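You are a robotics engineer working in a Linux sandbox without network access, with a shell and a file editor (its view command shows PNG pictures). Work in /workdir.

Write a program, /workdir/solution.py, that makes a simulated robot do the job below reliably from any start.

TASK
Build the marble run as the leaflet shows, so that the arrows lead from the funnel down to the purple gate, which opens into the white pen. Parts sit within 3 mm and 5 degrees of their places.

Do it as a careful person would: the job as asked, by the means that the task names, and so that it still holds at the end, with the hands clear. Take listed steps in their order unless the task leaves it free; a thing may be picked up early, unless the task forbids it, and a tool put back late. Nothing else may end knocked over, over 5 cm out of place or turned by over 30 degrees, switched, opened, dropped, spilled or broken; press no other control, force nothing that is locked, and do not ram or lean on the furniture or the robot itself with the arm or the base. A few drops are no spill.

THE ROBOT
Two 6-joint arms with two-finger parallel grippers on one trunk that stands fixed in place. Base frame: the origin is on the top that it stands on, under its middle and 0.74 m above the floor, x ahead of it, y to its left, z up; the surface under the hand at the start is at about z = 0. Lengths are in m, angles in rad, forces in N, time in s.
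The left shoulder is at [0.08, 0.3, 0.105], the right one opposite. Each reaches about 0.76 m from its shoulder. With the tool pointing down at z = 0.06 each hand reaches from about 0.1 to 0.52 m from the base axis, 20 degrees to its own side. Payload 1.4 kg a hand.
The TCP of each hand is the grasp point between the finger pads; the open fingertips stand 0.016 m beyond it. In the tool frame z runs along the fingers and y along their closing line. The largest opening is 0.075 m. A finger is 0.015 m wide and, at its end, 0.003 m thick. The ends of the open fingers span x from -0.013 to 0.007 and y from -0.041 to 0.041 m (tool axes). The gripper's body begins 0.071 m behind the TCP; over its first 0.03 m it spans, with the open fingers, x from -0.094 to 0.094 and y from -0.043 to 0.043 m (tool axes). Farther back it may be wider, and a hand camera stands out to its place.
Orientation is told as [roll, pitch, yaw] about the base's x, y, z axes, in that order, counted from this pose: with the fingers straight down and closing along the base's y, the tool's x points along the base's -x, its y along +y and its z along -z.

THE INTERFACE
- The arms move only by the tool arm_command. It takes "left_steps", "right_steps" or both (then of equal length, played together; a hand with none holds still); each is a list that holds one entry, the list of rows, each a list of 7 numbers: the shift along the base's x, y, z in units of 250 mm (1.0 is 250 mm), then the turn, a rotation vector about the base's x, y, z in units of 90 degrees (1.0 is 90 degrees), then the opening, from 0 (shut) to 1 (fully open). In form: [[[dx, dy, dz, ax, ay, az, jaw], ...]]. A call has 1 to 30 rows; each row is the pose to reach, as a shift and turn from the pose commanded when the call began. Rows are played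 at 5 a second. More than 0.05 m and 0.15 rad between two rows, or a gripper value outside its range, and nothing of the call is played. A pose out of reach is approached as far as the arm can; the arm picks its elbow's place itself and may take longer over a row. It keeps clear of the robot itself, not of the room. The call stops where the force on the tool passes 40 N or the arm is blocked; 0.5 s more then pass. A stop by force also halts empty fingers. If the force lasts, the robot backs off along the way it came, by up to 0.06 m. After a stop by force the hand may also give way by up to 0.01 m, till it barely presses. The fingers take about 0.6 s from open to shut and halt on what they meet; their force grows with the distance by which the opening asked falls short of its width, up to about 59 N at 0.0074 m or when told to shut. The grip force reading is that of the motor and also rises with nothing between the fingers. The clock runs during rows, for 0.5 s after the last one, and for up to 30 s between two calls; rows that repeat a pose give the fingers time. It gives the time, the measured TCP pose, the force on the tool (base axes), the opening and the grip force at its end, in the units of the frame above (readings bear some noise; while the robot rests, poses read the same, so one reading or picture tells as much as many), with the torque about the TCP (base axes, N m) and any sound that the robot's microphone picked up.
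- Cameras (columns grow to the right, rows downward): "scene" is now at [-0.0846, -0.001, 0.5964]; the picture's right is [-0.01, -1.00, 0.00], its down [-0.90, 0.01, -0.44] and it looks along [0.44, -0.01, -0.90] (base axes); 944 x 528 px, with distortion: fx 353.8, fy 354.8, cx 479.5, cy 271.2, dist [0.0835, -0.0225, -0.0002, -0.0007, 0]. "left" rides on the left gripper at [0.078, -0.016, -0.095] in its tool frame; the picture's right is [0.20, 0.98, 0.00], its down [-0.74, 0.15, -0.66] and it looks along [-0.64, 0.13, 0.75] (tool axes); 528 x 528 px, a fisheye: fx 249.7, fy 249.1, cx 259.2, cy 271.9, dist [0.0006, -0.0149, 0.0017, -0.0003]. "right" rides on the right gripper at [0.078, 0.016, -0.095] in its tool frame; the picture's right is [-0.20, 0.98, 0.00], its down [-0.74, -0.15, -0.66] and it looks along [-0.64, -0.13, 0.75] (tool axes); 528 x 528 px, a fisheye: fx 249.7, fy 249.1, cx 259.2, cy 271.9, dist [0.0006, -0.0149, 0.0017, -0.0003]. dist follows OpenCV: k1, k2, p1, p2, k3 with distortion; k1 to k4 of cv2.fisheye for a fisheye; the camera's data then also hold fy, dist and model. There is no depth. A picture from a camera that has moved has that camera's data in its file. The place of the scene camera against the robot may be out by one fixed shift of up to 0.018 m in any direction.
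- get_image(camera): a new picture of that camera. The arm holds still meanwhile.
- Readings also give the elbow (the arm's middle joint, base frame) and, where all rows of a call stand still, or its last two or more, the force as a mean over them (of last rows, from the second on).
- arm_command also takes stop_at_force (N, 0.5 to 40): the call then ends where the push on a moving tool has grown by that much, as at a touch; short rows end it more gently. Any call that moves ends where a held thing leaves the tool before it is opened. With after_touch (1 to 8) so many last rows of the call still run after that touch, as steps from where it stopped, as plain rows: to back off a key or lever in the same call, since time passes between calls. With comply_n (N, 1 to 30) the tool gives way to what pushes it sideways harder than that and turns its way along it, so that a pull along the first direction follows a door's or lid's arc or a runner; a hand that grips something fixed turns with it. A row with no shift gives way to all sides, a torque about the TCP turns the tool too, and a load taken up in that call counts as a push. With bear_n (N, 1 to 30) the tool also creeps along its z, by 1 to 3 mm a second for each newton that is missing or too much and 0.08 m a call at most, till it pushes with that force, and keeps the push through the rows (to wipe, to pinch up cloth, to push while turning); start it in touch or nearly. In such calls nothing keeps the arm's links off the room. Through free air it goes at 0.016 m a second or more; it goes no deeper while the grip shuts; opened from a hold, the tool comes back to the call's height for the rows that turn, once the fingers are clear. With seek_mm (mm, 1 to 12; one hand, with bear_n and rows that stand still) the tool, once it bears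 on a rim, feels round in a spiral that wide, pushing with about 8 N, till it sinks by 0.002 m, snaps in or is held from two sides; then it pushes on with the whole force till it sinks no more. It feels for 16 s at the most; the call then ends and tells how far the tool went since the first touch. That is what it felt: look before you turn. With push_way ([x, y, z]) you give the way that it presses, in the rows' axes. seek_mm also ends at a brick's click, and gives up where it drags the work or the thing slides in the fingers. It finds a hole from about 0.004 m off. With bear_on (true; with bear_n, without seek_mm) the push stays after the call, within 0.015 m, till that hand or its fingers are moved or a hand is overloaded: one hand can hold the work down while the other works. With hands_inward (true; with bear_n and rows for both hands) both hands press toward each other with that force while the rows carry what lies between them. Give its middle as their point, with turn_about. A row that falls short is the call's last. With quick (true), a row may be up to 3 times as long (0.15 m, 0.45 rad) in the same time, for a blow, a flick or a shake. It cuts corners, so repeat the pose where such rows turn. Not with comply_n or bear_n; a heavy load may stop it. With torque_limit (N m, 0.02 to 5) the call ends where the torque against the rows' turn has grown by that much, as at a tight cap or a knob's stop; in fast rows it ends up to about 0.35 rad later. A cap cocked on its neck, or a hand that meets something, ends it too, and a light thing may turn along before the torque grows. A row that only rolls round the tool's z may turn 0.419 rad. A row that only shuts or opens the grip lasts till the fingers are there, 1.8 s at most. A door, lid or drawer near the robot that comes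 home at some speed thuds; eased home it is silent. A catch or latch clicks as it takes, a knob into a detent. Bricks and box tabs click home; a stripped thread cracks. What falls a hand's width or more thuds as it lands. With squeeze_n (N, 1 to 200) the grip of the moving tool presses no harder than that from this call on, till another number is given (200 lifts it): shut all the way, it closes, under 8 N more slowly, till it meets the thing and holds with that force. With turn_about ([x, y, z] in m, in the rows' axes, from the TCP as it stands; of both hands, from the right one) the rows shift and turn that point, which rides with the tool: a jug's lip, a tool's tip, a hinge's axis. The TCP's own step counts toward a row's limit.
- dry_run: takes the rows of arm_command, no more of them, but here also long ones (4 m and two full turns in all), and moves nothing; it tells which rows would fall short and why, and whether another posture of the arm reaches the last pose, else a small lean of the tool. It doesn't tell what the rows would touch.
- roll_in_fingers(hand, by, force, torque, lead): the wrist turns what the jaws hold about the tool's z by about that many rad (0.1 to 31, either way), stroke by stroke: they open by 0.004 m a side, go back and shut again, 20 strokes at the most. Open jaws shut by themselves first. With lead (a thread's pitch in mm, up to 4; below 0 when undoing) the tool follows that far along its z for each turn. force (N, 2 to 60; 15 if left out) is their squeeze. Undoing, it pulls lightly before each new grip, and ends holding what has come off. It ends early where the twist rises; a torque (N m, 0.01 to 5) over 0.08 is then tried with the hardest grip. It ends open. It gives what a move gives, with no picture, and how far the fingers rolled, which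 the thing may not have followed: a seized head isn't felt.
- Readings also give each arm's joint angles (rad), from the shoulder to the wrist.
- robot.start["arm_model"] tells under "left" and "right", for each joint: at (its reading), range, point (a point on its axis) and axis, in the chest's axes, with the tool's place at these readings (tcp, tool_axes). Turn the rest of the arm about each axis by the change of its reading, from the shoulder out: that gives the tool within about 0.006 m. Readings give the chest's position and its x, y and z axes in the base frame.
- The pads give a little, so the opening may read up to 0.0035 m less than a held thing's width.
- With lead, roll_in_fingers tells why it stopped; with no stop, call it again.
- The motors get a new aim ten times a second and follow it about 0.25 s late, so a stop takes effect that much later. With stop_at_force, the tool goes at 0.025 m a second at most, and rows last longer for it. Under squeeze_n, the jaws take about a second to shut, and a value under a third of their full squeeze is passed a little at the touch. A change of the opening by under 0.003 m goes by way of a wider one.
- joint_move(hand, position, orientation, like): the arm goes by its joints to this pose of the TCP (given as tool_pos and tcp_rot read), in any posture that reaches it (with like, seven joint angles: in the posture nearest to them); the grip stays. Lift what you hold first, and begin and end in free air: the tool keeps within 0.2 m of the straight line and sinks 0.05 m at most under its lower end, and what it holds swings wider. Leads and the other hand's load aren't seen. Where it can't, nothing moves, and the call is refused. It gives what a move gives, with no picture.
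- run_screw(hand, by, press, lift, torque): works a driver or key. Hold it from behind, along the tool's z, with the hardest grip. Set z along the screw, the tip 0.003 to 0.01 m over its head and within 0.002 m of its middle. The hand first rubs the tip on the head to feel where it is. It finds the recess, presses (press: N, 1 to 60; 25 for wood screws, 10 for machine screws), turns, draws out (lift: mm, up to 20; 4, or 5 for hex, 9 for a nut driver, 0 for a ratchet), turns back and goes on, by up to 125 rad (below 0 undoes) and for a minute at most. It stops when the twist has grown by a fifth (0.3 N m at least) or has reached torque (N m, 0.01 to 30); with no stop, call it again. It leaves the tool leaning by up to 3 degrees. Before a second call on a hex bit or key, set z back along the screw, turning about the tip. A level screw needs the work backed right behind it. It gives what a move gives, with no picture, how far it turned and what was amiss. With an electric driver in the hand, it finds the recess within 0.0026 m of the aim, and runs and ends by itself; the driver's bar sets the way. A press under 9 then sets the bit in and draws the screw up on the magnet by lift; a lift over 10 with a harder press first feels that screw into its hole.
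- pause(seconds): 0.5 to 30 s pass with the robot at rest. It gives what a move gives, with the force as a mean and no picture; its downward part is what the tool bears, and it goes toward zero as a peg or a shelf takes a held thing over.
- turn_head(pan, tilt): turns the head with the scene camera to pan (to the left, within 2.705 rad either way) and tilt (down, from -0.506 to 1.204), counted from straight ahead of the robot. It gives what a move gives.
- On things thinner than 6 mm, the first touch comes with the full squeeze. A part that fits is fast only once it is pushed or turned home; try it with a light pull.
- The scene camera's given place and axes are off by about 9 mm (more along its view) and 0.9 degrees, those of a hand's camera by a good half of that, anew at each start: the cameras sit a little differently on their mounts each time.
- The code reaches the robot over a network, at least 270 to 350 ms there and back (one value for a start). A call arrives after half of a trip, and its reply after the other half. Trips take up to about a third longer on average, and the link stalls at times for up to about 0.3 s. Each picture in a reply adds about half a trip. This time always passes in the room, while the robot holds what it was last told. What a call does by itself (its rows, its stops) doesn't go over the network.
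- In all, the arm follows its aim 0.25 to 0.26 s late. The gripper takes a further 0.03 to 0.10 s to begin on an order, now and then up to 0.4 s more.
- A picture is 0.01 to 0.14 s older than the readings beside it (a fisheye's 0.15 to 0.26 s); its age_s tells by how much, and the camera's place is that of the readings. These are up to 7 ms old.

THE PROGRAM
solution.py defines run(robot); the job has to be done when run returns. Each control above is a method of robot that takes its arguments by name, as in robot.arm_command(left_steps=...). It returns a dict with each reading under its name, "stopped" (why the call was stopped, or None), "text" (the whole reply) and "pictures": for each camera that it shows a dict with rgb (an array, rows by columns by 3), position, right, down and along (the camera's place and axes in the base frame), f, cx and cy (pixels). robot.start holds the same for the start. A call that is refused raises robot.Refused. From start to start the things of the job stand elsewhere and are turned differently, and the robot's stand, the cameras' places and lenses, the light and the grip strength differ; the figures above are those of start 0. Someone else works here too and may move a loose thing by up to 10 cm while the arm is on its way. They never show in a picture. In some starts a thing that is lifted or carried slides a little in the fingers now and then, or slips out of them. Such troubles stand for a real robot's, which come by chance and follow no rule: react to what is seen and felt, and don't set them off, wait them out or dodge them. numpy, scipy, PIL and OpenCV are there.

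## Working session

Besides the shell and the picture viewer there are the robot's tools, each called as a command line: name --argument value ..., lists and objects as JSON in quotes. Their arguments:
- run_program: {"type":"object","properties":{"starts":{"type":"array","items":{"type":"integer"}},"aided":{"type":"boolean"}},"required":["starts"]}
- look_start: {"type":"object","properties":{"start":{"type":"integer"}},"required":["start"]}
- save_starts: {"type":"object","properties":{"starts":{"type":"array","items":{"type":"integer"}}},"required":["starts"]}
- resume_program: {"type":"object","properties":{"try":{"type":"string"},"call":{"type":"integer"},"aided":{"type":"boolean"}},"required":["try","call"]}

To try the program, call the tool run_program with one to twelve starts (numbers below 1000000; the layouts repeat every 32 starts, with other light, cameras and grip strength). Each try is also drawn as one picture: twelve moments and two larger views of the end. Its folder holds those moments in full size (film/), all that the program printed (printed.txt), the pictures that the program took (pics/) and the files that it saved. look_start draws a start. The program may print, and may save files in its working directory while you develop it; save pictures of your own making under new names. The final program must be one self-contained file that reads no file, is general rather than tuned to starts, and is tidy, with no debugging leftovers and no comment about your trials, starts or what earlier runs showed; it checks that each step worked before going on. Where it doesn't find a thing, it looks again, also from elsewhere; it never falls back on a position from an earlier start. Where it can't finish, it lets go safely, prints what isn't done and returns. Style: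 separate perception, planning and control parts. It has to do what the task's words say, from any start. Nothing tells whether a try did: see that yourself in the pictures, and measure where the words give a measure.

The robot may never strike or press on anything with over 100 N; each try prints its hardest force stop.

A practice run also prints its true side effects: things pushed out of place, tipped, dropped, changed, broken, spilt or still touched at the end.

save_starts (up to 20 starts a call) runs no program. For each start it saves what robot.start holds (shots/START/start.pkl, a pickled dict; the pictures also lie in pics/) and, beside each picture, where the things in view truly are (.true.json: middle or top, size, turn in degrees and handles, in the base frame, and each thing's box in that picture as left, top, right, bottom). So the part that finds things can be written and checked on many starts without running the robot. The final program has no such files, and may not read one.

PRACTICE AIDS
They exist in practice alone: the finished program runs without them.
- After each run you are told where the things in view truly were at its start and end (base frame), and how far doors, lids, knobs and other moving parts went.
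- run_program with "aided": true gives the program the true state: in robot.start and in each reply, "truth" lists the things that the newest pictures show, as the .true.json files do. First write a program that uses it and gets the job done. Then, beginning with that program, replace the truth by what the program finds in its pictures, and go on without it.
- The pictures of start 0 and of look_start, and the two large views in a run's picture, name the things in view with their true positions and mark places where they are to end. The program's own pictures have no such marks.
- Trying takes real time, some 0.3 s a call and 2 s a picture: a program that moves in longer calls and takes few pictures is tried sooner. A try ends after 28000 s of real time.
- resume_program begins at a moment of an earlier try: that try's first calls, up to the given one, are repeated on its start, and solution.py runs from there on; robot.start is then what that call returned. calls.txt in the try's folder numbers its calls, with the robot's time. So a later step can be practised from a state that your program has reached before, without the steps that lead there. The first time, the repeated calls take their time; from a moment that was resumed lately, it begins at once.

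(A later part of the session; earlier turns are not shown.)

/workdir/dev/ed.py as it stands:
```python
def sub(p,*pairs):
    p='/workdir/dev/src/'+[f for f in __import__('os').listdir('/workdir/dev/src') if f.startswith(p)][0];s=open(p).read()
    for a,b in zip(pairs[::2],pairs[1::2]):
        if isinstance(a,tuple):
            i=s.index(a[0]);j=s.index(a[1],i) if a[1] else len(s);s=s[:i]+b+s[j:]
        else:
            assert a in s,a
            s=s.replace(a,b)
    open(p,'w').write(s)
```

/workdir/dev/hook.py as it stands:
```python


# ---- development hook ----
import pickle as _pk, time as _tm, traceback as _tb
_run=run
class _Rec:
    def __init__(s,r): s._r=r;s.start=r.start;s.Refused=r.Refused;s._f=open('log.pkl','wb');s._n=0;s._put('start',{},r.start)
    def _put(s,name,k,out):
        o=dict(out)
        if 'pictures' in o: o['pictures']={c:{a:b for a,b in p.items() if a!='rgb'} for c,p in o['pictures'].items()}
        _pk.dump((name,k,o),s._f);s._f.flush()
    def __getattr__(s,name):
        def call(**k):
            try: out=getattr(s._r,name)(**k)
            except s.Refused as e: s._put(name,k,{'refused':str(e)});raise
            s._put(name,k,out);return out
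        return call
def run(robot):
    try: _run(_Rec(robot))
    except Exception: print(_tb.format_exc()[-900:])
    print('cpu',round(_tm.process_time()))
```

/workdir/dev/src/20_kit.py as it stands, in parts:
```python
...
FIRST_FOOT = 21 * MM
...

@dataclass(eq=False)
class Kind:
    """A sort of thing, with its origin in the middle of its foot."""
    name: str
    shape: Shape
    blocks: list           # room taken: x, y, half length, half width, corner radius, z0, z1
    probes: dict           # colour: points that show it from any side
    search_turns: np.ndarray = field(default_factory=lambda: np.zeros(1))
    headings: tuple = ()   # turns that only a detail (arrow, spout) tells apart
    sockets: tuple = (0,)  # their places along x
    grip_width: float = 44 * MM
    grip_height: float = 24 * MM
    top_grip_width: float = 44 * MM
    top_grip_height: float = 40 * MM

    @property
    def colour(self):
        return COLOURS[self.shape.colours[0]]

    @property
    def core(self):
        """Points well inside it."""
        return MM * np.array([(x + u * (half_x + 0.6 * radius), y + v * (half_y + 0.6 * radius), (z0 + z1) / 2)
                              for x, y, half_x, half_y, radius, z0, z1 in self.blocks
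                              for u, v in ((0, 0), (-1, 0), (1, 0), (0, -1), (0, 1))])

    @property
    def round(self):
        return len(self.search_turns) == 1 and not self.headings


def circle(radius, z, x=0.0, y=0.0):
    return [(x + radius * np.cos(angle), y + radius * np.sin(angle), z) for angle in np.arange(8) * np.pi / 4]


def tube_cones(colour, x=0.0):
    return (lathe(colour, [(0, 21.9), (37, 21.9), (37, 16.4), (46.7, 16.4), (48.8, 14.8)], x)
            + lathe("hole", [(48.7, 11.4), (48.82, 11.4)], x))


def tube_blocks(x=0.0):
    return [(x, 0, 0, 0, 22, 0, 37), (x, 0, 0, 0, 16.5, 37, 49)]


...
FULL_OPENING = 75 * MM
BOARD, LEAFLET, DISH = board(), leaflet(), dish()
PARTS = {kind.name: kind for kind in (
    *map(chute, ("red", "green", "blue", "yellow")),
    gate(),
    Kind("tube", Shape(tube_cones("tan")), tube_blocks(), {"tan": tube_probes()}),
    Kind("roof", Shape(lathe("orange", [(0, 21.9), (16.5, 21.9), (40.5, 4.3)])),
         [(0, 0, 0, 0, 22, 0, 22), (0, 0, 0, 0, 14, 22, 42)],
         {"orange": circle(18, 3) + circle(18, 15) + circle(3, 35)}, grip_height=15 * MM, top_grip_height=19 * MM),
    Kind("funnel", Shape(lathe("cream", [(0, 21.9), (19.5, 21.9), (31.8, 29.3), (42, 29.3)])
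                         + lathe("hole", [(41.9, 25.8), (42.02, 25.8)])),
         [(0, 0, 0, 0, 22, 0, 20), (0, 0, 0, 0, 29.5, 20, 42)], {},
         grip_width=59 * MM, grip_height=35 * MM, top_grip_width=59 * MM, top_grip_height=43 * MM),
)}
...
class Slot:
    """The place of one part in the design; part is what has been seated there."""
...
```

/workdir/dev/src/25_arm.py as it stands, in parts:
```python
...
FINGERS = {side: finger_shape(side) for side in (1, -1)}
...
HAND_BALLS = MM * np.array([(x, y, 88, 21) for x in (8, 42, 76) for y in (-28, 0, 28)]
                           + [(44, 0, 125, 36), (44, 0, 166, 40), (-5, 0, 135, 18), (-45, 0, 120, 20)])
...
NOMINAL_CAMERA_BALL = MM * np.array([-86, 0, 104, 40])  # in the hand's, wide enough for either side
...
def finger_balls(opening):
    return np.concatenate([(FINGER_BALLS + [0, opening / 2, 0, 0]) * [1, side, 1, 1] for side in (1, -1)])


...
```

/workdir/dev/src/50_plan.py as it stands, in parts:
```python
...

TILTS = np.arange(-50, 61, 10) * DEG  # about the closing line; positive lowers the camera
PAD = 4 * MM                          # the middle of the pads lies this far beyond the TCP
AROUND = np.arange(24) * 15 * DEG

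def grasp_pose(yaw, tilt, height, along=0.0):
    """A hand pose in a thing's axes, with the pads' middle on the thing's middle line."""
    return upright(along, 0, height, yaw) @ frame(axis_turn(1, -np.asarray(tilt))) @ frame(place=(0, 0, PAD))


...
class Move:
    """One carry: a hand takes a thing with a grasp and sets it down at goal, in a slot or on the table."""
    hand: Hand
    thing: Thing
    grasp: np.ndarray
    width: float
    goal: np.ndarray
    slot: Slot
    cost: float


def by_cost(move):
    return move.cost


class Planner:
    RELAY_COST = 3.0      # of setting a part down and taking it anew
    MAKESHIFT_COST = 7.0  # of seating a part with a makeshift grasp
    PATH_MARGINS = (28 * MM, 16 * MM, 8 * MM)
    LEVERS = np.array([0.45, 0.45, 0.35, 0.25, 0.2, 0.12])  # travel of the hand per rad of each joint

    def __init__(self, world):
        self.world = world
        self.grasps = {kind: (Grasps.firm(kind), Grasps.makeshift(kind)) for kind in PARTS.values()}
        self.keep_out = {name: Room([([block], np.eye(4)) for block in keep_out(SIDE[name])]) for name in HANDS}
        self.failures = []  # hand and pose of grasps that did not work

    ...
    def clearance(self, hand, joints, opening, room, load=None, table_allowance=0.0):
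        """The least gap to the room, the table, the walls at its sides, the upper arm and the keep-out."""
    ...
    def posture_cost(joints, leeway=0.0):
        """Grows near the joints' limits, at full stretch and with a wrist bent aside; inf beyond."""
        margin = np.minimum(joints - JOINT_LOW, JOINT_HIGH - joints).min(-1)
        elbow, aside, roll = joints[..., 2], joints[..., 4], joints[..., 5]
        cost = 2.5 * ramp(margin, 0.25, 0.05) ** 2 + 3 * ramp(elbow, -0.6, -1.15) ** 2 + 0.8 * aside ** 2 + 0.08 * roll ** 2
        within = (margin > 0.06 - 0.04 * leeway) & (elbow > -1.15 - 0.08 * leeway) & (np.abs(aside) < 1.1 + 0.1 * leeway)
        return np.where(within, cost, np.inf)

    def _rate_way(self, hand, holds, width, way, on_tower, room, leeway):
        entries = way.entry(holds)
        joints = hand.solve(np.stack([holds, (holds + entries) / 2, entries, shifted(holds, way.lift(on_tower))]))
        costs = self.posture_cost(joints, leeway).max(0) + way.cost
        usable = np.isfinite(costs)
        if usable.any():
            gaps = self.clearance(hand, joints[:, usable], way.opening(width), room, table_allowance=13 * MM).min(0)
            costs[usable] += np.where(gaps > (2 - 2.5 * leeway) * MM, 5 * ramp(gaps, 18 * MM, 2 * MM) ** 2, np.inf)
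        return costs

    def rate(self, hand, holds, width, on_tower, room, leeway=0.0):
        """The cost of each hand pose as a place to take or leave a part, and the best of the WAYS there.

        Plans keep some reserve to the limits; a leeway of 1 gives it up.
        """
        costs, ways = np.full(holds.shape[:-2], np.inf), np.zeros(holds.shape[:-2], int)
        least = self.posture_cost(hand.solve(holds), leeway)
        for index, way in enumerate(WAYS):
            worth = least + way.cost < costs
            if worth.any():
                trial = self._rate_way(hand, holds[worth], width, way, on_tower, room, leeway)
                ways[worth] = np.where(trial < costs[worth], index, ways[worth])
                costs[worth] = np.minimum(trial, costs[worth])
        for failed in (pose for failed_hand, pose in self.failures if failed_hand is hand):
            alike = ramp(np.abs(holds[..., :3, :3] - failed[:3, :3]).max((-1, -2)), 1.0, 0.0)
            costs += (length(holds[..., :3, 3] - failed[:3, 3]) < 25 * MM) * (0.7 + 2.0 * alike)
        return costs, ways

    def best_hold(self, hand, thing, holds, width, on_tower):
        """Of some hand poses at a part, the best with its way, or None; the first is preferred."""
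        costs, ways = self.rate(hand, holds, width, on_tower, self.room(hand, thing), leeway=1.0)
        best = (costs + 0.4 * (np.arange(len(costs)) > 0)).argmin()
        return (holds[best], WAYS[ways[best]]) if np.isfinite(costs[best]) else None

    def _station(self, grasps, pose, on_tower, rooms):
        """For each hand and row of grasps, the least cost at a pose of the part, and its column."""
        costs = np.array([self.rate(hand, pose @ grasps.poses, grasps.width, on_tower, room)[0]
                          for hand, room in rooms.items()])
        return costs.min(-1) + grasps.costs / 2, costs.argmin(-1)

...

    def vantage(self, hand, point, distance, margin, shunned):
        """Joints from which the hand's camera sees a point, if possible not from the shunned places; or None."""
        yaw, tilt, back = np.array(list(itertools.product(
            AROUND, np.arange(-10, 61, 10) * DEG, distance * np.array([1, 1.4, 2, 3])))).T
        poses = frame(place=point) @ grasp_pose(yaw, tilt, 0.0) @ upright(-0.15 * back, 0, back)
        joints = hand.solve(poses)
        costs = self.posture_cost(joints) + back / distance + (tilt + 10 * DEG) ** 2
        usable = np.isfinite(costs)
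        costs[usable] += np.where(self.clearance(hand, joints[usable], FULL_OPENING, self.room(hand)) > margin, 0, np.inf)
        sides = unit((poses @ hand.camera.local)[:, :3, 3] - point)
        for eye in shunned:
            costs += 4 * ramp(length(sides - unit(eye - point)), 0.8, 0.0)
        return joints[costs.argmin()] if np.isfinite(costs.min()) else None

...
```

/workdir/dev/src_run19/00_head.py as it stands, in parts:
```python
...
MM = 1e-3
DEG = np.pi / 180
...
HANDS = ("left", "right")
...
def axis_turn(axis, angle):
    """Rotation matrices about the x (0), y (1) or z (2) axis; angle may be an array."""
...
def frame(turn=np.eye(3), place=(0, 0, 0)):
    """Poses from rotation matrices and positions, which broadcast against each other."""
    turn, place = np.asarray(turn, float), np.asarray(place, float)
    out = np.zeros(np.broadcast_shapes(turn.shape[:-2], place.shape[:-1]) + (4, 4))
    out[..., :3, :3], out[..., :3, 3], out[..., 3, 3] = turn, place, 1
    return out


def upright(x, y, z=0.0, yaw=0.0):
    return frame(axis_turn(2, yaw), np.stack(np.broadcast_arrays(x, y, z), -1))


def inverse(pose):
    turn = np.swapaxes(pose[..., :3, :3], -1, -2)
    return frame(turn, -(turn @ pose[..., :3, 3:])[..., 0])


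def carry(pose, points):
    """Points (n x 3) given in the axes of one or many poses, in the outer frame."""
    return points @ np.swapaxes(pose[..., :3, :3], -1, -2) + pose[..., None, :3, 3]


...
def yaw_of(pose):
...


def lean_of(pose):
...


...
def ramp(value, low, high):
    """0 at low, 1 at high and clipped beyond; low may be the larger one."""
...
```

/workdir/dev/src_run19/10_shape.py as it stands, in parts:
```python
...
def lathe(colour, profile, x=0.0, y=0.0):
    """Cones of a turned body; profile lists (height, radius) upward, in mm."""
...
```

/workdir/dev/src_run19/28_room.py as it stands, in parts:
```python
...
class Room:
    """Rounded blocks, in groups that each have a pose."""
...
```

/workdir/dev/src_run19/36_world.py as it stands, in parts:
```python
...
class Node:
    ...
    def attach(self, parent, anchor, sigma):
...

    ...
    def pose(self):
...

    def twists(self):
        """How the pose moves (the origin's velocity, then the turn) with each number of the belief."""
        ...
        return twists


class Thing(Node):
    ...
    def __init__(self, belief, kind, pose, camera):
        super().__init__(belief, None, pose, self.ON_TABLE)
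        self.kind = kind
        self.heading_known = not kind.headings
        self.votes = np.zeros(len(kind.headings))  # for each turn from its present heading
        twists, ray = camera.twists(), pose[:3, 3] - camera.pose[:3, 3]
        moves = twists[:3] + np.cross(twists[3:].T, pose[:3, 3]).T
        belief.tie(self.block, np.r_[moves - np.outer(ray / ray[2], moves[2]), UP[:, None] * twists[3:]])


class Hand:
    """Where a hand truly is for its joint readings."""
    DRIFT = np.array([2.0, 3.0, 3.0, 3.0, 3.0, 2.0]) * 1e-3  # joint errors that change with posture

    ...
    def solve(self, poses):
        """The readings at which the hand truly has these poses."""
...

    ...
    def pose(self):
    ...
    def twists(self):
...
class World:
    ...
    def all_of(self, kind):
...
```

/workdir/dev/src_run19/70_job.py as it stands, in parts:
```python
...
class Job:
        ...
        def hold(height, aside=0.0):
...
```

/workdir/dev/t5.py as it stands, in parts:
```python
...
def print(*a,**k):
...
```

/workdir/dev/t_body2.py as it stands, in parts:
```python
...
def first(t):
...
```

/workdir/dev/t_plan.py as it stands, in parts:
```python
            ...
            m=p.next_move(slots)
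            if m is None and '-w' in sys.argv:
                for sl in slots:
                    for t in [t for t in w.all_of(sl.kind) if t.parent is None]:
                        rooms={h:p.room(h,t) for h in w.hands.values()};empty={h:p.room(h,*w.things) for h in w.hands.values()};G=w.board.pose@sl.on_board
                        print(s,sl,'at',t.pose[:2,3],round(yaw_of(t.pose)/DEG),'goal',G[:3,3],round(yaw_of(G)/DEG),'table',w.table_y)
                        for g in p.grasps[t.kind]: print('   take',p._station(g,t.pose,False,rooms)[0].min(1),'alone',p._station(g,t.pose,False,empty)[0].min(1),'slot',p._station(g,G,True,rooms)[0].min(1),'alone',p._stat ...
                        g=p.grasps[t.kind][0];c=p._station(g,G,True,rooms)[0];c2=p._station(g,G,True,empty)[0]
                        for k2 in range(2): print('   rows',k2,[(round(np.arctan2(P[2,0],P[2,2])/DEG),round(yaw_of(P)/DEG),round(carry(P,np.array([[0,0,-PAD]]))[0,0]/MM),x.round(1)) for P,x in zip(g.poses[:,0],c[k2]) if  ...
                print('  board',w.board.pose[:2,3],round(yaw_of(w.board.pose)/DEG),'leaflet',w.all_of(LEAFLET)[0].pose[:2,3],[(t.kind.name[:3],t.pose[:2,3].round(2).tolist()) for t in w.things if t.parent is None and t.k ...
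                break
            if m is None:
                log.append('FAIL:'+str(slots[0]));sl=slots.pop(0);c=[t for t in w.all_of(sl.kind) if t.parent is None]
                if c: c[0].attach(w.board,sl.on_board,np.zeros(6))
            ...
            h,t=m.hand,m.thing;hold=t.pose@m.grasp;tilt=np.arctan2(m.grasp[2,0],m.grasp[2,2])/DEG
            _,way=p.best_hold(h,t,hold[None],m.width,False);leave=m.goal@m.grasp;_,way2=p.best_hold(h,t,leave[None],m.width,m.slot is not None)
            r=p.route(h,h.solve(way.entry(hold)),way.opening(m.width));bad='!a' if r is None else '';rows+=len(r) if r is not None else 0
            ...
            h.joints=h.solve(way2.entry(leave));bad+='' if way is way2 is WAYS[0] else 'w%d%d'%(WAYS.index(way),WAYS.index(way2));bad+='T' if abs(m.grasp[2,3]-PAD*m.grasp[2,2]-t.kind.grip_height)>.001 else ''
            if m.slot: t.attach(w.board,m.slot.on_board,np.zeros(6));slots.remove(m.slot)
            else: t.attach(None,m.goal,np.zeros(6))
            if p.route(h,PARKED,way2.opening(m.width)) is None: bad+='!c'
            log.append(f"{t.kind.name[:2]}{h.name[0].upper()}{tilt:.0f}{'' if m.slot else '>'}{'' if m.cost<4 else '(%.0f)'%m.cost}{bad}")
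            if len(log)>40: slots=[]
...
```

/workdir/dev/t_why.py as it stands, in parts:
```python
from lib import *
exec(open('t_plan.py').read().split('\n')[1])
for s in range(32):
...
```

```bash
cd /workdir/dev; python3 - <<'E'
from ed import sub
sub('20',
'''    top_grip_width: float = 44 * MM
    top_grip_height: float = 40 * MM
''','''    top_grip_width: float = 33 * MM
    top_grip_height: float = 49.5 * MM
    fallen_leans: tuple = (90 * DEG, 180 * DEG)
''',
'''        return len(self.search_turns) == 1 and not self.headings
''','''        return len(self.search_turns) == 1 and not self.headings

    def resting(self, lean, roll=0.0):
        """Its pose when it touches the table at a lean, turned about its own axis by roll, its middle over the origin."""
        turn = axis_turn(0, lean) @ axis_turn(2, roll)
        x, y, _ = turn @ [0, 0, self.shape.middle[2]]
        return frame(turn, (-x, -y, -(self.shape.points @ turn[2]).min()))

    @property
    def falls(self):
        """The poses in which it may come to lie after a fall."""
        turns = np.arange(18) * 20 * DEG if len(self.sockets) == 1 else (0, np.pi)
        return [upright(0, 0, 0, turn) @ self.resting(lean) for lean in self.fallen_leans
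                for turn in (turns if lean < 179 * DEG else turns[:1])]
''',
'''def tube_cones(colour, x=0.0):
    return (lathe(colour, [(0, 21.9), (37, 21.9), (37, 16.4), (46.7, 16.4), (48.8, 14.8)], x)
            + lathe("hole", [(48.7, 11.4), (48.82, 11.4)], x))
''','''def socket(x=0.0):
    return lathe("hole", [(-0.02, 17), (0.1, 17)], x)


def tube_cones(colour, x=0.0):
    return (lathe(colour, [(0, 21.9), (37, 21.9), (37, 16.4), (46.7, 16.4), (48.8, 14.8)], x)
            + lathe("hole", [(48.7, 11.4), (48.82, 11.4)], x) + socket(x))
''',
'''(40.5, 4.3)])),''','''(40.5, 4.3)]) + socket()),''',
'''circle(3, 35)}, grip_height=15 * MM, top_grip_height=19 * MM),''','''circle(3, 35)}, grip_height=15 * MM,
         top_grip_width=44 * MM, top_grip_height=19 * MM, fallen_leans=(90 * DEG, 126 * DEG)),''',
'''(42.02, 25.8)])),''','''(42.02, 25.8)]) + socket()),''',
'''top_grip_height=43 * MM),''','''top_grip_height=43 * MM,
         fallen_leans=(77 * DEG, 180 * DEG)),''')

sub('50',("TILTS = ","PAD = "),"TILTS = np.arange(-50, 61, 10) * DEG  # about the closing line; positive lowers the camera\nFLAT_TILTS = np.r_[70:181:10, -170:-59:10] * DEG  # for parts that lie, and for far slots high up\n",
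("@dataclass\nclass Grasps","@dataclass\nclass Move"),'''@dataclass
class Grasps:
    """Ways to hold a kind of part. Those in one row differ only by a turn that the part does not show."""
    poses: np.ndarray
    widths: np.ndarray
    costs: np.ndarray
    makeshift: np.ndarray  # at the very top: from any side, but less good for pressing the part home

    @classmethod
    def of(cls, kind):
        if kind.round:
            firm = [(AROUND, 0, 0)]
        elif len(kind.sockets) == 2:
            firm = [([yaw], along * MM, abs(along) / 30) for yaw in (0, np.pi) for along in (0, -18, 18)]
        else:
            firm = [([(yaw + aside) * DEG], 0, 0.7 * (yaw == 0) + (aside / 45) ** 2)
                    for yaw in (0, 180) for aside in (-40, -20, 0, 20, 40)]
        rows = [(grasp_pose(np.array(yaws), tilt, kind.grip_height, along), kind.grip_width, cost, False, tilt)
                for yaws, along, cost in firm for tilt in (*TILTS, 45 * DEG, *FLAT_TILTS)]
        rows += [(grasp_pose(yaws, tilt, kind.top_grip_height, along), kind.top_grip_width, 3.0, True, tilt)
                 for yaws in ([AROUND] if kind.round else AROUND[:, None]) for along in kind.sockets for tilt in TILTS]
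        part = Room([(kind.blocks, np.eye(4))])
        poses, widths, costs, makeshift, tilts = map(np.array, zip(*(row for row in rows if cls.fits(part, row[0][0], row[1]))))
        return cls(poses, widths, costs + 1.5 * (tilts - 15 * DEG) ** 2, makeshift)

    @staticmethod
    def fits(part, pose, width):
        """Whether a hand at that pose touches the part with nothing but its pads, even if it is a little off."""
        fingers = finger_balls(width)
        balls = np.r_[HAND_BALLS, [NOMINAL_CAMERA_BALL], fingers[fingers[:, 0] > 50 * MM]]
        skin = np.concatenate([FINGERS[side].points[::2] + [error, side * (width / 2 + MM), -1.5 * MM]
                               for side in (1, -1) for error in (-5 * MM, 5 * MM)])
        return part.gaps(carry(pose, balls[:, :3]), balls[:, 3]).min() > 5 * MM and part.gaps(carry(pose, skin)).min() > -MM / 2

    def __getitem__(self, rows):
        return Grasps(*(column[rows] for column in vars(self).values()))


''',
'''sets it down at goal, in a slot or on the table."""''','''sets it down at goal, in a slot or on the table.

    With no goal, any free place on the table will do.
    """''',
"{kind: (Grasps.firm(kind), Grasps.makeshift(kind)) for kind in PARTS.values()}","{kind: Grasps.of(kind) for kind in PARTS.values()}",
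'''        least = self.posture_cost(hand.solve(holds), leeway)
''','''        least = np.where(lean_of(holds) < 85 * DEG, self.posture_cost(hand.solve(holds), leeway), np.inf)
''',
("    def _station(","    def vantage("),'''    def _stations(self, thing, grasps, poses, leeway, room_of=None):
        """Costs (part's poses, hands, rows, columns) of holding a part with these grasps at these poses."""
        costs = np.full((len(poses), len(HANDS), *grasps.poses.shape[:2]), np.inf)
        on_tower = poses[:, 2, 3] > FIRST_FOOT / 2
        for side, hand in enumerate(self.world.hands.values()):
            room = self.room(hand, *(room_of or [thing]))
            for width, high in itertools.product(set(grasps.widths), set(on_tower)):
                rows, places = np.flatnonzero(grasps.widths == width), np.flatnonzero(on_tower == high)
                for batch in np.array_split(places, 1 + len(places) * len(rows) * costs.shape[3] // 6000):
                    holds = poses[batch, None, None] @ grasps.poses[rows]
                    costs[batch[:, None], side, rows] = self.rate(hand, holds, width, high, room, leeway)[0]
        return costs + grasps.costs[:, None] / 2

    def _free_spots(self, thing, count):
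        """Poses on the table, clear of everything else, where a part may be set down in passing."""
        kind, (right, left), random = thing.kind, self.world.table_y, np.random.default_rng(len(self.failures))
        x, y, turn = np.array(list(itertools.product(
            np.arange(0.12, 0.5, 0.04), np.arange(max(right + 0.12, -0.6), min(left - 0.12, 0.6), 0.04),
            [0] if kind.round else AROUND[::2]))).T
        spots = upright(x, y, 0, random.choice(AROUND, len(x)) if kind.round else turn)
        skin = kind.shape.points[::len(kind.shape.points) // 40]
        gaps = self.room(self.world.hands["left"], thing).gaps(carry(spots, skin)).min(1)
        costs = 2 * ramp(gaps, 45 * MM, 15 * MM)
        order = np.argsort(costs + 2.5 * np.abs(y) + random.uniform(0, 1, len(spots)))
        order = order[gaps[order] > 15 * MM][:count]
        return spots[order], costs[order]

    def _move(self, thing, grasps, take, leave, goals, slots, further):
        """The best carry, from the costs of taking, of leaving at each goal and of what follows there."""
        total = take.min(-1) + leave.min(-1) + further[:, None, None]
        goal, side, row = np.unravel_index(total.argmin(), total.shape)
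        grasp = grasps.poses[row, take[side, row].argmin()]
        end = goals[goal] @ grasps.poses[row, leave[goal, side, row].argmin()] @ inverse(grasp)
        return Move(self.world.hands[HANDS[side]], thing, grasp, grasps.widths[row], end, slots[goal], total.min())

    def _ends(self, thing, slot, leeway):
        grasps, goal = self.grasps[thing.kind], self.world.board.pose @ slot.on_board
        take, leave = self._stations(thing, grasps, np.array([thing.pose, goal]), leeway)
        return grasps, goal, take, leave + self.MAKESHIFT_COST * grasps.makeshift[:, None]

    def _direct(self, thing, slot, leeway):
        grasps, goal, take, leave = self._ends(thing, slot, leeway)
        return self._move(thing, grasps, take, leave[None], [goal], [slot], np.zeros(1))

    def _relayed(self, thing, slot, perches, leeway):
        """The best carry to a spot from which the part gets to the slot in one or two more.

        Perches are free spigots: there the hand can lie flatter than on the table.
        """
        grasps, _, take, leave = self._ends(thing, slot, leeway)
        jitter, rows = np.random.default_rng(0).uniform(0, 2, len(grasps.costs)), set(np.argsort(grasps.costs)[:6])
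        for costs in (*take.min(-1), *leave.min(-1)):
            rows |= {row for row in np.argsort(costs + jitter)[:20] if np.isfinite(costs[row])}
        rows = sorted(rows)
        grasps, take, leave = grasps[rows], take[:, rows], leave[:, rows]
        spots, costs = self._free_spots(thing, 50 if thing.kind.round else 220)
        slots = [None] * len(spots) + perches
        spots = np.array([*spots, *(self.world.board.pose @ perch.on_board for perch in perches)])
        costs = self.RELAY_COST + np.r_[costs, [self.PERCH_COST] * len(perches)]
        at_spots = self._stations(thing, grasps, spots, leeway)
        between = at_spots.min(-1)
        at_once = costs + (between + leave.min(-1)).min((1, 2))
        onward = np.minimum(leave.min(-1), (between + at_once[:, None, None]).min(0))
        return self._move(thing, grasps, take, at_spots, spots, slots, costs + (between + onward).min((1, 2)))

    def _removal(self, thing, leeway):
        """The best way to pick a part up that is only to be set down upright on a free place."""
        grasps = self.grasps[thing.kind]
        take = self._stations(thing, grasps, thing.pose[None], leeway)[0] + grasps.costs[:, None] / 2
        side, row, column = np.unravel_index(take.argmin(), take.shape)
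        return Move(self.world.hands[HANDS[side]], thing, grasps.poses[row, column], grasps.widths[row], None, None, take.min())

    def _clearings(self, thing, leeway):
        """Carries that take away a loose neighbour, if the part can be grasped without its neighbours."""
        grasps, loose = self.grasps[thing.kind], self.world.loose_parts()
        take = self._stations(thing, grasps, thing.pose[None], leeway, loose)[0]
        side, row, column = np.unravel_index(take.argmin(), take.shape)
        if np.isinf(take.min()):
            return []
        hand = self.world.hands[HANDS[side]]
        balls = hand.balls(hand.solve(thing.pose @ grasps.poses[row, column]), FULL_OPENING)
        return [self._removal(other, leeway) for other in loose if other is not thing
                and Room([(other.kind.blocks, other.pose)]).gaps(balls[:, :3], balls[:, 3]).min() < 10 * MM]

    def _toward(self, slot, things, perches, leeway):
        """The best carry of one of these things toward a slot, or None."""
        fallen = [thing for thing in things if thing.fallen]
        things = [thing for thing in things if not thing.fallen]
        moves = [self._removal(thing, leeway) for thing in fallen] + [self._direct(thing, slot, leeway) for thing in things]
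        if min(map(by_cost, moves), default=0) > self.RELAY_COST + 2.5:
            easiest = sorted(things, key=lambda thing: self._removal(thing, leeway).cost)[:2]
            moves += [self._relayed(thing, slot, perches, leeway) for thing in easiest]
        return cheapest(moves)

    def _next(self, slots, leeway):
        world, loose = self.world, self.world.loose_parts()
        ahead = Room([(slot.kind.blocks, world.board.pose @ slot.on_board) for slot in slots])
        in_the_way = [thing for thing in loose if ahead.gaps(carry(thing.pose, thing.kind.shape.points)).min() < 8 * MM]
        moves = []
        for slot in slots:
            perches = [Slot(slot.kind, other.storey, other.pegs) for other in slots
                       if other is not slot and other.storey and len(other.pegs) == len(slot.pegs) == 1 and not in_the_way]
            things = [thing for thing in in_the_way or loose if thing.kind is slot.kind]
            moves += filter(None, [self._toward(slot, things, perches, leeway)])
        if in_the_way:
            return cheapest(moves if len(in_the_way) == 1 else []) or cheapest(self._removal(thing, leeway) for thing in in_the_way)
        return cheapest(move for move in moves if move.slot not in (None, *slots)) or cheapest(moves)

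    def next_move(self, slots):
        """The best carry toward filling one of the slots, or None. One that needs a perch goes first."""
        wanted = [thing for thing in self.world.loose_parts() if thing.kind in [slot.kind for slot in slots]]
        for leeway in (0.0, 0.8):
            if move := (self._next(slots, leeway)
                        or cheapest(move for thing in wanted for move in self._clearings(thing, leeway))):
                return move
        return None

    def unloading(self, hand, thing):
        """The carry that sets a held part down on the table, or None.

        If the hold does not allow it upright, it is set down so that it tips upright, or else on its side.
        """
        kind, grasp, room = thing.kind, inverse(thing.local), self.room(hand, thing)
        spots, spot_costs = self._free_spots(thing, 400)
        for lean in self.RELEASE_LEANS:
            rests = np.array([kind.resting(lean, roll) for roll in (AROUND if len(kind.sockets) == 1 else (0, np.pi))])
            goals = spots[:, None] @ rests[lean_of(rests @ grasp) < 62 * DEG][::1 if kind.round or lean else 6]
            costs = spot_costs[:, None] + self.rate(hand, goals @ grasp, hand.width, False, room, 0.5)[0]
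            if np.isfinite(costs).any():
                return Move(hand, thing, grasp, hand.width + 1.5 * MM, goals.reshape(-1, 4, 4)[costs.argmin()], None, costs.min())
        return None

''',
'''def by_cost(move):
    return move.cost
''','''def by_cost(move):
    return move.cost


def cheapest(moves):
    return min((move for move in moves if np.isfinite(move.cost)), key=by_cost, default=None)
''',
'''    PATH_MARGINS =''','''    PERCH_COST = 12.0     # of using the tower to set a part down in passing
    RELEASE_LEANS = np.array([0, 25, 90, 135]) * DEG
    PATH_MARGINS =''',
("        yaw, tilt, back = np.array(list(itertools.product(\n            AROUND, np.arange(-10","        usable = np.isfinite(costs)\n        costs[usable] += np.where(self.clearance(hand, joints[usable], FULL"),
'''        yaw, tilt, back, aside = np.array(list(itertools.product(
            AROUND, np.arange(-40, 61, 10) * DEG, distance * np.array([1, 1.4, 2, 3]), (0, -1, 1)))).T
        poses = frame(place=point) @ grasp_pose(yaw, tilt, 0.0) @ upright(-0.15 * back, aside * (0.07 + 0.4 * back), back)
        joints = hand.solve(poses)
        costs = self.posture_cost(joints) + back / distance + (tilt + 10 * DEG) ** 2 + 1.5 * np.abs(aside)
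''')
sub('36','''        twists, ray = camera.twists(), pose''','''        twists, ray = camera.twists(), pose''',
'''UP[:, None] * twists[3:]])
''','''UP[:, None] * twists[3:]])

    @property
    def fallen(self):
        return lean_of(self.pose) > 30 * DEG
''',
'''    @property
    def board(self):''','''    def loose_parts(self):
        return [thing for thing in self.things if thing.kind in PARTS.values() and thing.parent is None]

    @property
    def board(self):''')
s=open('t_plan.py').read()
a=s.index("            if m is None and '-w'");b=s.index("            if m is None:\n")
s=s[:a]+'''            if m is None and '-w' in sys.argv:
                for sl in slots:
                    for t in [t for t in w.all_of(sl.kind) if t.parent is None]:
                        g,G,take,leave=p._ends(t,sl,.8)
                        print(s,sl,'at',t.pose[:2,3],round(yaw_of(t.pose)/DEG),'goal',G[:3,3],round(yaw_of(G)/DEG),'table',w.table_y,'take',take.min((1,2)),'slot',leave.min((1,2)))
                print('  board',w.board.pose[:2,3],round(yaw_of(w.board.pose)/DEG),'leaflet',w.all_of(LEAFLET)[0].pose[:2,3],[(t.kind.name[:3],t.pose[:2,3].round(2).tolist()) for t in w.things if t.parent is None and t.kind in p.grasps])
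                break
'''+s[b:]
s=s.replace("            _,way=p.best_hold(h,t,hold[None],m.width,False);leave","""            if m.goal is None:
                P=t.pose;h.width=m.width;t.attach(h,inverse(m.grasp),np.zeros(6));m.goal=p.unloading(h,t).goal;t.attach(None,P,np.zeros(6));log.append('clear')
            _,way=p.best_hold(h,t,hold[None],m.width,False);leave""")
s=s.replace("if m.slot: t.attach(w.board","if m.slot in slots: t.attach(w.board").replace("{'' if m.slot else '>'}","{'' if t.parent else '^' if m.slot else '>'}")
open('t_plan.py','w').write(s)
E
python3 - <<'E'
import sys;sys.path.insert(0,'/workdir/dev')
from lib import *
for n in ('red chute','gate','tube','roof','funnel'):
    t0=time.time();g=Grasps.of(PARTS[n]);P=g.poses[:,0];tilt=np.arctan2(P[:,2,0],P[:,2,2])/DEG
    print(n,len(P),g.makeshift.sum(),'firm',sorted(set(tilt[~g.makeshift].round())),'top',Counter(tilt[g.makeshift].round().tolist()),round(time.time()-t0,1))
E
```

```text
red chute 164 96 firm [np.float64(-170.0), np.float64(-160.0), np.float64(-150.0), np.float64(-140.0), np.float64(-130.0), np.float64(-10.0), np.float64(0.0), np.float64(10.0), np.float64(20.0), np.float64(30.0), np.float64(40.0), np.float64(45.0), np.float64(50.0), np.float64(170.0), np.float64(180.0)] top Counter({0.0: 48, 10.0: 48}) 0.4
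gate 316 48 firm [np.float64(-170.0), np.float64(-160.0), np.float64(-150.0), np.float64(-140.0), np.float64(-130.0), np.float64(-120.0), np.float64(-110.0), np.float64(-100.0), np.float64(-90.0), np.float64(-80.0), np.float64(-70.0), np.float64(-60.0), np.float64(-50.0), np.float64(-40.0), np.float64(-30.0), np.float64(-20.0), np.float64(-10.0), np.float64(0.0), np.float64(10.0), np.float64(20.0), np.float64(30.0), np.float64(40.0), np.float64(45.0), np.float64(50.0), np.float64(60.0), np.float64(70.0), np.float64(80.0), np.float64(90.0), np.float64(100.0), np.float64(110.0), np.float64(120.0), np.float64(130.0), np.float64(140.0), np.float64(150.0), np.float64(160.0), np.float64(170.0), np.float64(180.0)] top Counter({0.0: 24, 10.0: 24}) 0.3
tube 39 2 firm [np.float64(-170.0), np.float64(-160.0), np.float64(-150.0), np.float64(-140.0), np.float64(-130.0), np.float64(-120.0), np.float64(-110.0), np.float64(-100.0), np.float64(-90.0), np.float64(-80.0), np.float64(-70.0), np.float64(-60.0), np.float64(-50.0), np.float64(-40.0), np.float64(-30.0), np.float64(-20.0), np.float64(-10.0), np.float64(0.0), np.float64(10.0), np.float64(20.0), np.float64(30.0), np.float64(40.0), np.float64(45.0), np.float64(50.0), np.float64(60.0), np.float64(70.0), np.float64(80.0), np.float64(90.0), np.float64(100.0), np.float64(110.0), np.float64(120.0), np.float64(130.0), np.float64(140.0), np.float64(150.0), np.float64(160.0), np.float64(170.0), np.float64(180.0)] top Counter({0.0: 1, 10.0: 1}) 0.0
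roof 49 12 firm [np.float64(-170.0), np.float64(-160.0), np.float64(-150.0), np.float64(-140.0), np.float64(-130.0), np.float64(-120.0), np.float64(-110.0), np.float64(-100.0), np.float64(-90.0), np.float64(-80.0), np.float64(-70.0), np.float64(-60.0), np.float64(-50.0), np.float64(-40.0), np.float64(-30.0), np.float64(-20.0), np.float64(-10.0), np.float64(0.0), np.float64(10.0), np.float64(20.0), np.float64(30.0), np.float64(40.0), np.float64(45.0), np.float64(50.0), np.float64(60.0), np.float64(70.0), np.float64(80.0), np.float64(90.0), np.float64(100.0), np.float64(110.0), np.float64(120.0), np.float64(130.0), np.float64(140.0), np.float64(150.0), np.float64(160.0), np.float64(170.0), np.float64(180.0)] top Counter({-50.0: 1, -40.0: 1, -30.0: 1, -20.0: 1, -10.0: 1, 0.0: 1, 10.0: 1, 20.0: 1, 30.0: 1, 40.0: 1, 50.0: 1, 60.0: 1}) 0.0
funnel 49 12 firm [np.float64(-170.0), np.float64(-160.0), np.float64(-150.0), np.float64(-140.0), np.float64(-130.0), np.float64(-120.0), np.float64(-110.0), np.float64(-100.0), np.float64(-90.0), np.float64(-80.0), np.float64(-70.0), np.float64(-60.0), np.float64(-50.0), np.float64(-40.0), np.float64(-30.0), np.float64(-20.0), np.float64(-10.0), np.float64(0.0), np.float64(10.0), np.float64(20.0), np.float64(30.0), np.float64(40.0), np.float64(45.0), np.float64(50.0), np.float64(60.0), np.float64(70.0), np.float64(80.0), np.float64(90.0), np.float64(100.0), np.float64(110.0), np.float64(120.0), np.float64(130.0), np.float64(140.0), np.float64(150.0), np.float64(160.0), np.float64(170.0), np.float64(180.0)] top Counter({-50.0: 1, -40.0: 1, -30.0: 1, -20.0: 1, -10.0: 1, 0.0: 1, 10.0: 1, 20.0: 1, 30.0: 1, 40.0: 1, 50.0: 1, 60.0: 1}) 0.0
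```

```bash
cd /workdir/dev; ls -la . src; wc -l src/*.py; cat build.sh; cat ed.py; cat all_plan.sh
```

```text
.:
total 284
drwxr-xr-x 7 agent agent 4096 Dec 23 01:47 .
drwxr-xr-x 8 agent agent 4096 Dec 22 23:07 ..
-rw-r--r-- 1 agent agent 1222 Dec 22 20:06 P.json
-rw-r--r-- 1 agent agent 1216 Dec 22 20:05 P_gamma.json
drwxr-xr-x 2 agent agent 4096 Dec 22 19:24 __pycache__
-rw-r--r-- 1 agent agent  142 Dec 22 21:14 all_plan.sh
-rw-r--r-- 1 agent agent  573 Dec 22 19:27 an1.py
-rw-r--r-- 1 agent agent  948 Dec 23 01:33 an10.py
-rw-r--r-- 1 agent agent 1015 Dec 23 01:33 an11.py
-rw-r--r-- 1 agent agent  265 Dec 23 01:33 an12.py
-rw-r--r-- 1 agent agent 1898 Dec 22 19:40 an2.py
-rw-r--r-- 1 agent agent 1025 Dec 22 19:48 an3.py
-rw-r--r-- 1 agent agent 1083 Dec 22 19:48 an4.py
-rw-r--r-- 1 agent agent 2212 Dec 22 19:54 an5.py
-rw-r--r-- 1 agent agent  330 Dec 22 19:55 an6.py
-rw-r--r-- 1 agent agent 1686 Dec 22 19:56 an7.py
-rw-r--r-- 1 agent agent  989 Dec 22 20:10 an8.py
-rw-r--r-- 1 agent agent  844 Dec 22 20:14 an9.py
-rw-r--r-- 1 agent agent 3966 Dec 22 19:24 base.py
-rw-r--r-- 1 agent agent  192 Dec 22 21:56 build.sh
-rw-r--r-- 1 agent agent 4955 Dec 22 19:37 calib.py
-rw-r--r-- 1 agent agent 3002 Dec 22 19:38 calib2.py
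-rw-r--r-- 1 agent agent 2013 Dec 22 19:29 col.py
-rw-r--r-- 1 agent agent 1360 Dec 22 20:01 crops.py
-rw-r--r-- 1 agent agent  396 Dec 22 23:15 ed.py
-rw-r--r-- 1 agent agent 1739 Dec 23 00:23 exp_body.py
-rw-r--r-- 1 agent agent 2450 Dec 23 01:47 exp_drop.py
-rw-r--r-- 1 agent agent 1733 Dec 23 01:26 exp_shape.py
-rw-r--r-- 1 agent agent  485 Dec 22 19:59 fing.py
-rw-r--r-- 1 agent agent 3770 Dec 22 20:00 fing2.py
-rw-r--r-- 1 agent agent  816 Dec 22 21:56 hook.py
-rw-r--r-- 1 agent agent 1714 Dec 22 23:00 ikfit.py
-rw-r--r-- 1 agent agent 1124 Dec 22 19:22 kin0.py
-rw-r--r-- 1 agent agent 1522 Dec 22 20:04 lay.py
-rw-r--r-- 1 agent agent  470 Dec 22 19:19 leaf.py
-rw-r--r-- 1 agent agent  988 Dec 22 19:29 leaf2.py
-rw-r--r-- 1 agent agent 1392 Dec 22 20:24 lib.py
-rw-r--r-- 1 agent agent  294 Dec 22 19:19 mont.py
-rw-r--r-- 1 agent agent 1563 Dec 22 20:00 rect.py
-rw-r--r-- 1 agent agent 1919 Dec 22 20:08 rect2.py
-rw-r--r-- 1 agent agent 3321 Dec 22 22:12 replay.py
-rw-r--r-- 1 agent agent 1002 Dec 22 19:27 sheet.py
drwxr-xr-x 2 agent agent 4096 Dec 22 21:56 src
drwxr-xr-x 2 agent agent 4096 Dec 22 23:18 src_bak_0
drwxr-xr-x 2 agent agent 4096 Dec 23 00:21 src_run16
drwxr-xr-x 2 agent agent 4096 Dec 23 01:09 src_run19
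-rw-r--r-- 1 agent agent  848 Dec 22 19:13 survey.py
-rw-r--r-- 1 agent agent  526 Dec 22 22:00 t1.py
-rw-r--r-- 1 agent agent 1570 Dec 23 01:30 t10.py
-rw-r--r-- 1 agent agent 1566 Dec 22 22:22 t2.py
-rw-r--r-- 1 agent agent 1371 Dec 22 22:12 t3.py
-rw-r--r-- 1 agent agent  702 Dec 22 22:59 t4.py
-rw-r--r-- 1 agent agent 2307 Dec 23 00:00 t5.py
-rw-r--r-- 1 agent agent  841 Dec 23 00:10 t6.py
-rw-r--r-- 1 agent agent 1139 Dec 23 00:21 t7.py
-rw-r--r-- 1 agent agent  476 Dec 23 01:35 t8.py
-rw-r--r-- 1 agent agent 1086 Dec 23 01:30 t9.py
-rw-r--r-- 1 agent agent 1676 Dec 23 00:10 t_body.py
-rw-r--r-- 1 agent agent  573 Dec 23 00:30 t_body2.py
-rw-r--r-- 1 agent agent 2148 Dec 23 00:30 t_body3.py
-rw-r--r-- 1 agent agent 1528 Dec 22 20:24 t_find.py
-rw-r--r-- 1 agent agent 3501 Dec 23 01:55 t_plan.py
-rw-r--r-- 1 agent agent 1379 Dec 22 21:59 t_why.py
-rw-r--r-- 1 agent agent 1699 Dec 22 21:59 t_why2.py
-rw-r--r-- 1 agent agent  745 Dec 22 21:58 tile.py
-rw-r--r-- 1 agent agent 1159 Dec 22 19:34 tri.py
-rw-r--r-- 1 agent agent  406 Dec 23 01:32 tt.py
-rw-r--r-- 1 agent agent  948 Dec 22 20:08 walls.py
-rw-r--r-- 1 agent agent  832 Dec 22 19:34 z2.py
-rw-r--r-- 1 agent agent 1105 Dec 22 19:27 zoom.py

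src:
total 136
drwxr-xr-x 2 agent agent  4096 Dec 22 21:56 .
drwxr-xr-x 7 agent agent  4096 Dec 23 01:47 ..
-rw-r--r-- 1 agent agent  3393 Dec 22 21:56 00_head.py
-rw-r--r-- 1 agent agent  5061 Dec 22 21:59 10_shape.py
-rw-r--r-- 1 agent agent  8967 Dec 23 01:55 20_kit.py
-rw-r--r-- 1 agent agent  5307 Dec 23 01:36 25_arm.py
-rw-r--r-- 1 agent agent  2411 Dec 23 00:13 28_room.py
-rw-r--r-- 1 agent agent 10707 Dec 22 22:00 30_picture.py
-rw-r--r-- 1 agent agent  6775 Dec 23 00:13 33_search.py
-rw-r--r-- 1 agent agent 19354 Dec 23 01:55 36_world.py
-rw-r--r-- 1 agent agent 22671 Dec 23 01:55 50_plan.py
-rw-r--r-- 1 agent agent  4896 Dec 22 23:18 60_control.py
-rw-r--r-- 1 agent agent 16755 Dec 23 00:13 70_job.py
   108 src/00_head.py
   104 src/10_shape.py
   190 src/20_kit.py
    93 src/25_arm.py
    46 src/28_room.py
   215 src/30_picture.py
   128 src/33_search.py
   381 src/36_world.py
   388 src/50_plan.py
    99 src/60_control.py
   369 src/70_job.py
  2121 total
cd /workdir/dev; cat src/*.py > ../solution.py; [ "$1" = final ] || cat hook.py >> ../solution.py; python3 -c "import ast;ast.parse(open('/workdir/solution.py').read())"; wc -l ../solution.py
def sub(p,*pairs):
    p='/workdir/dev/src/'+[f for f in __import__('os').listdir('/workdir/dev/src') if f.startswith(p)][0];s=open(p).read()
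    for a,b in zip(pairs[::2],pairs[1::2]):
        if isinstance(a,tuple):
            i=s.index(a[0]);j=s.index(a[1],i) if a[1] else len(s);s=s[:i]+b+s[j:]
        else:
            assert a in s,a
            s=s.replace(a,b)
    open(p,'w').write(s)
(python3 t_plan.py $(seq 0 2 31) > /tmp/p1.txt &  python3 t_plan.py $(seq 1 2 31) > /tmp/p2.txt; wait); cat /tmp/p1.txt /tmp/p2.txt | sort -n
```

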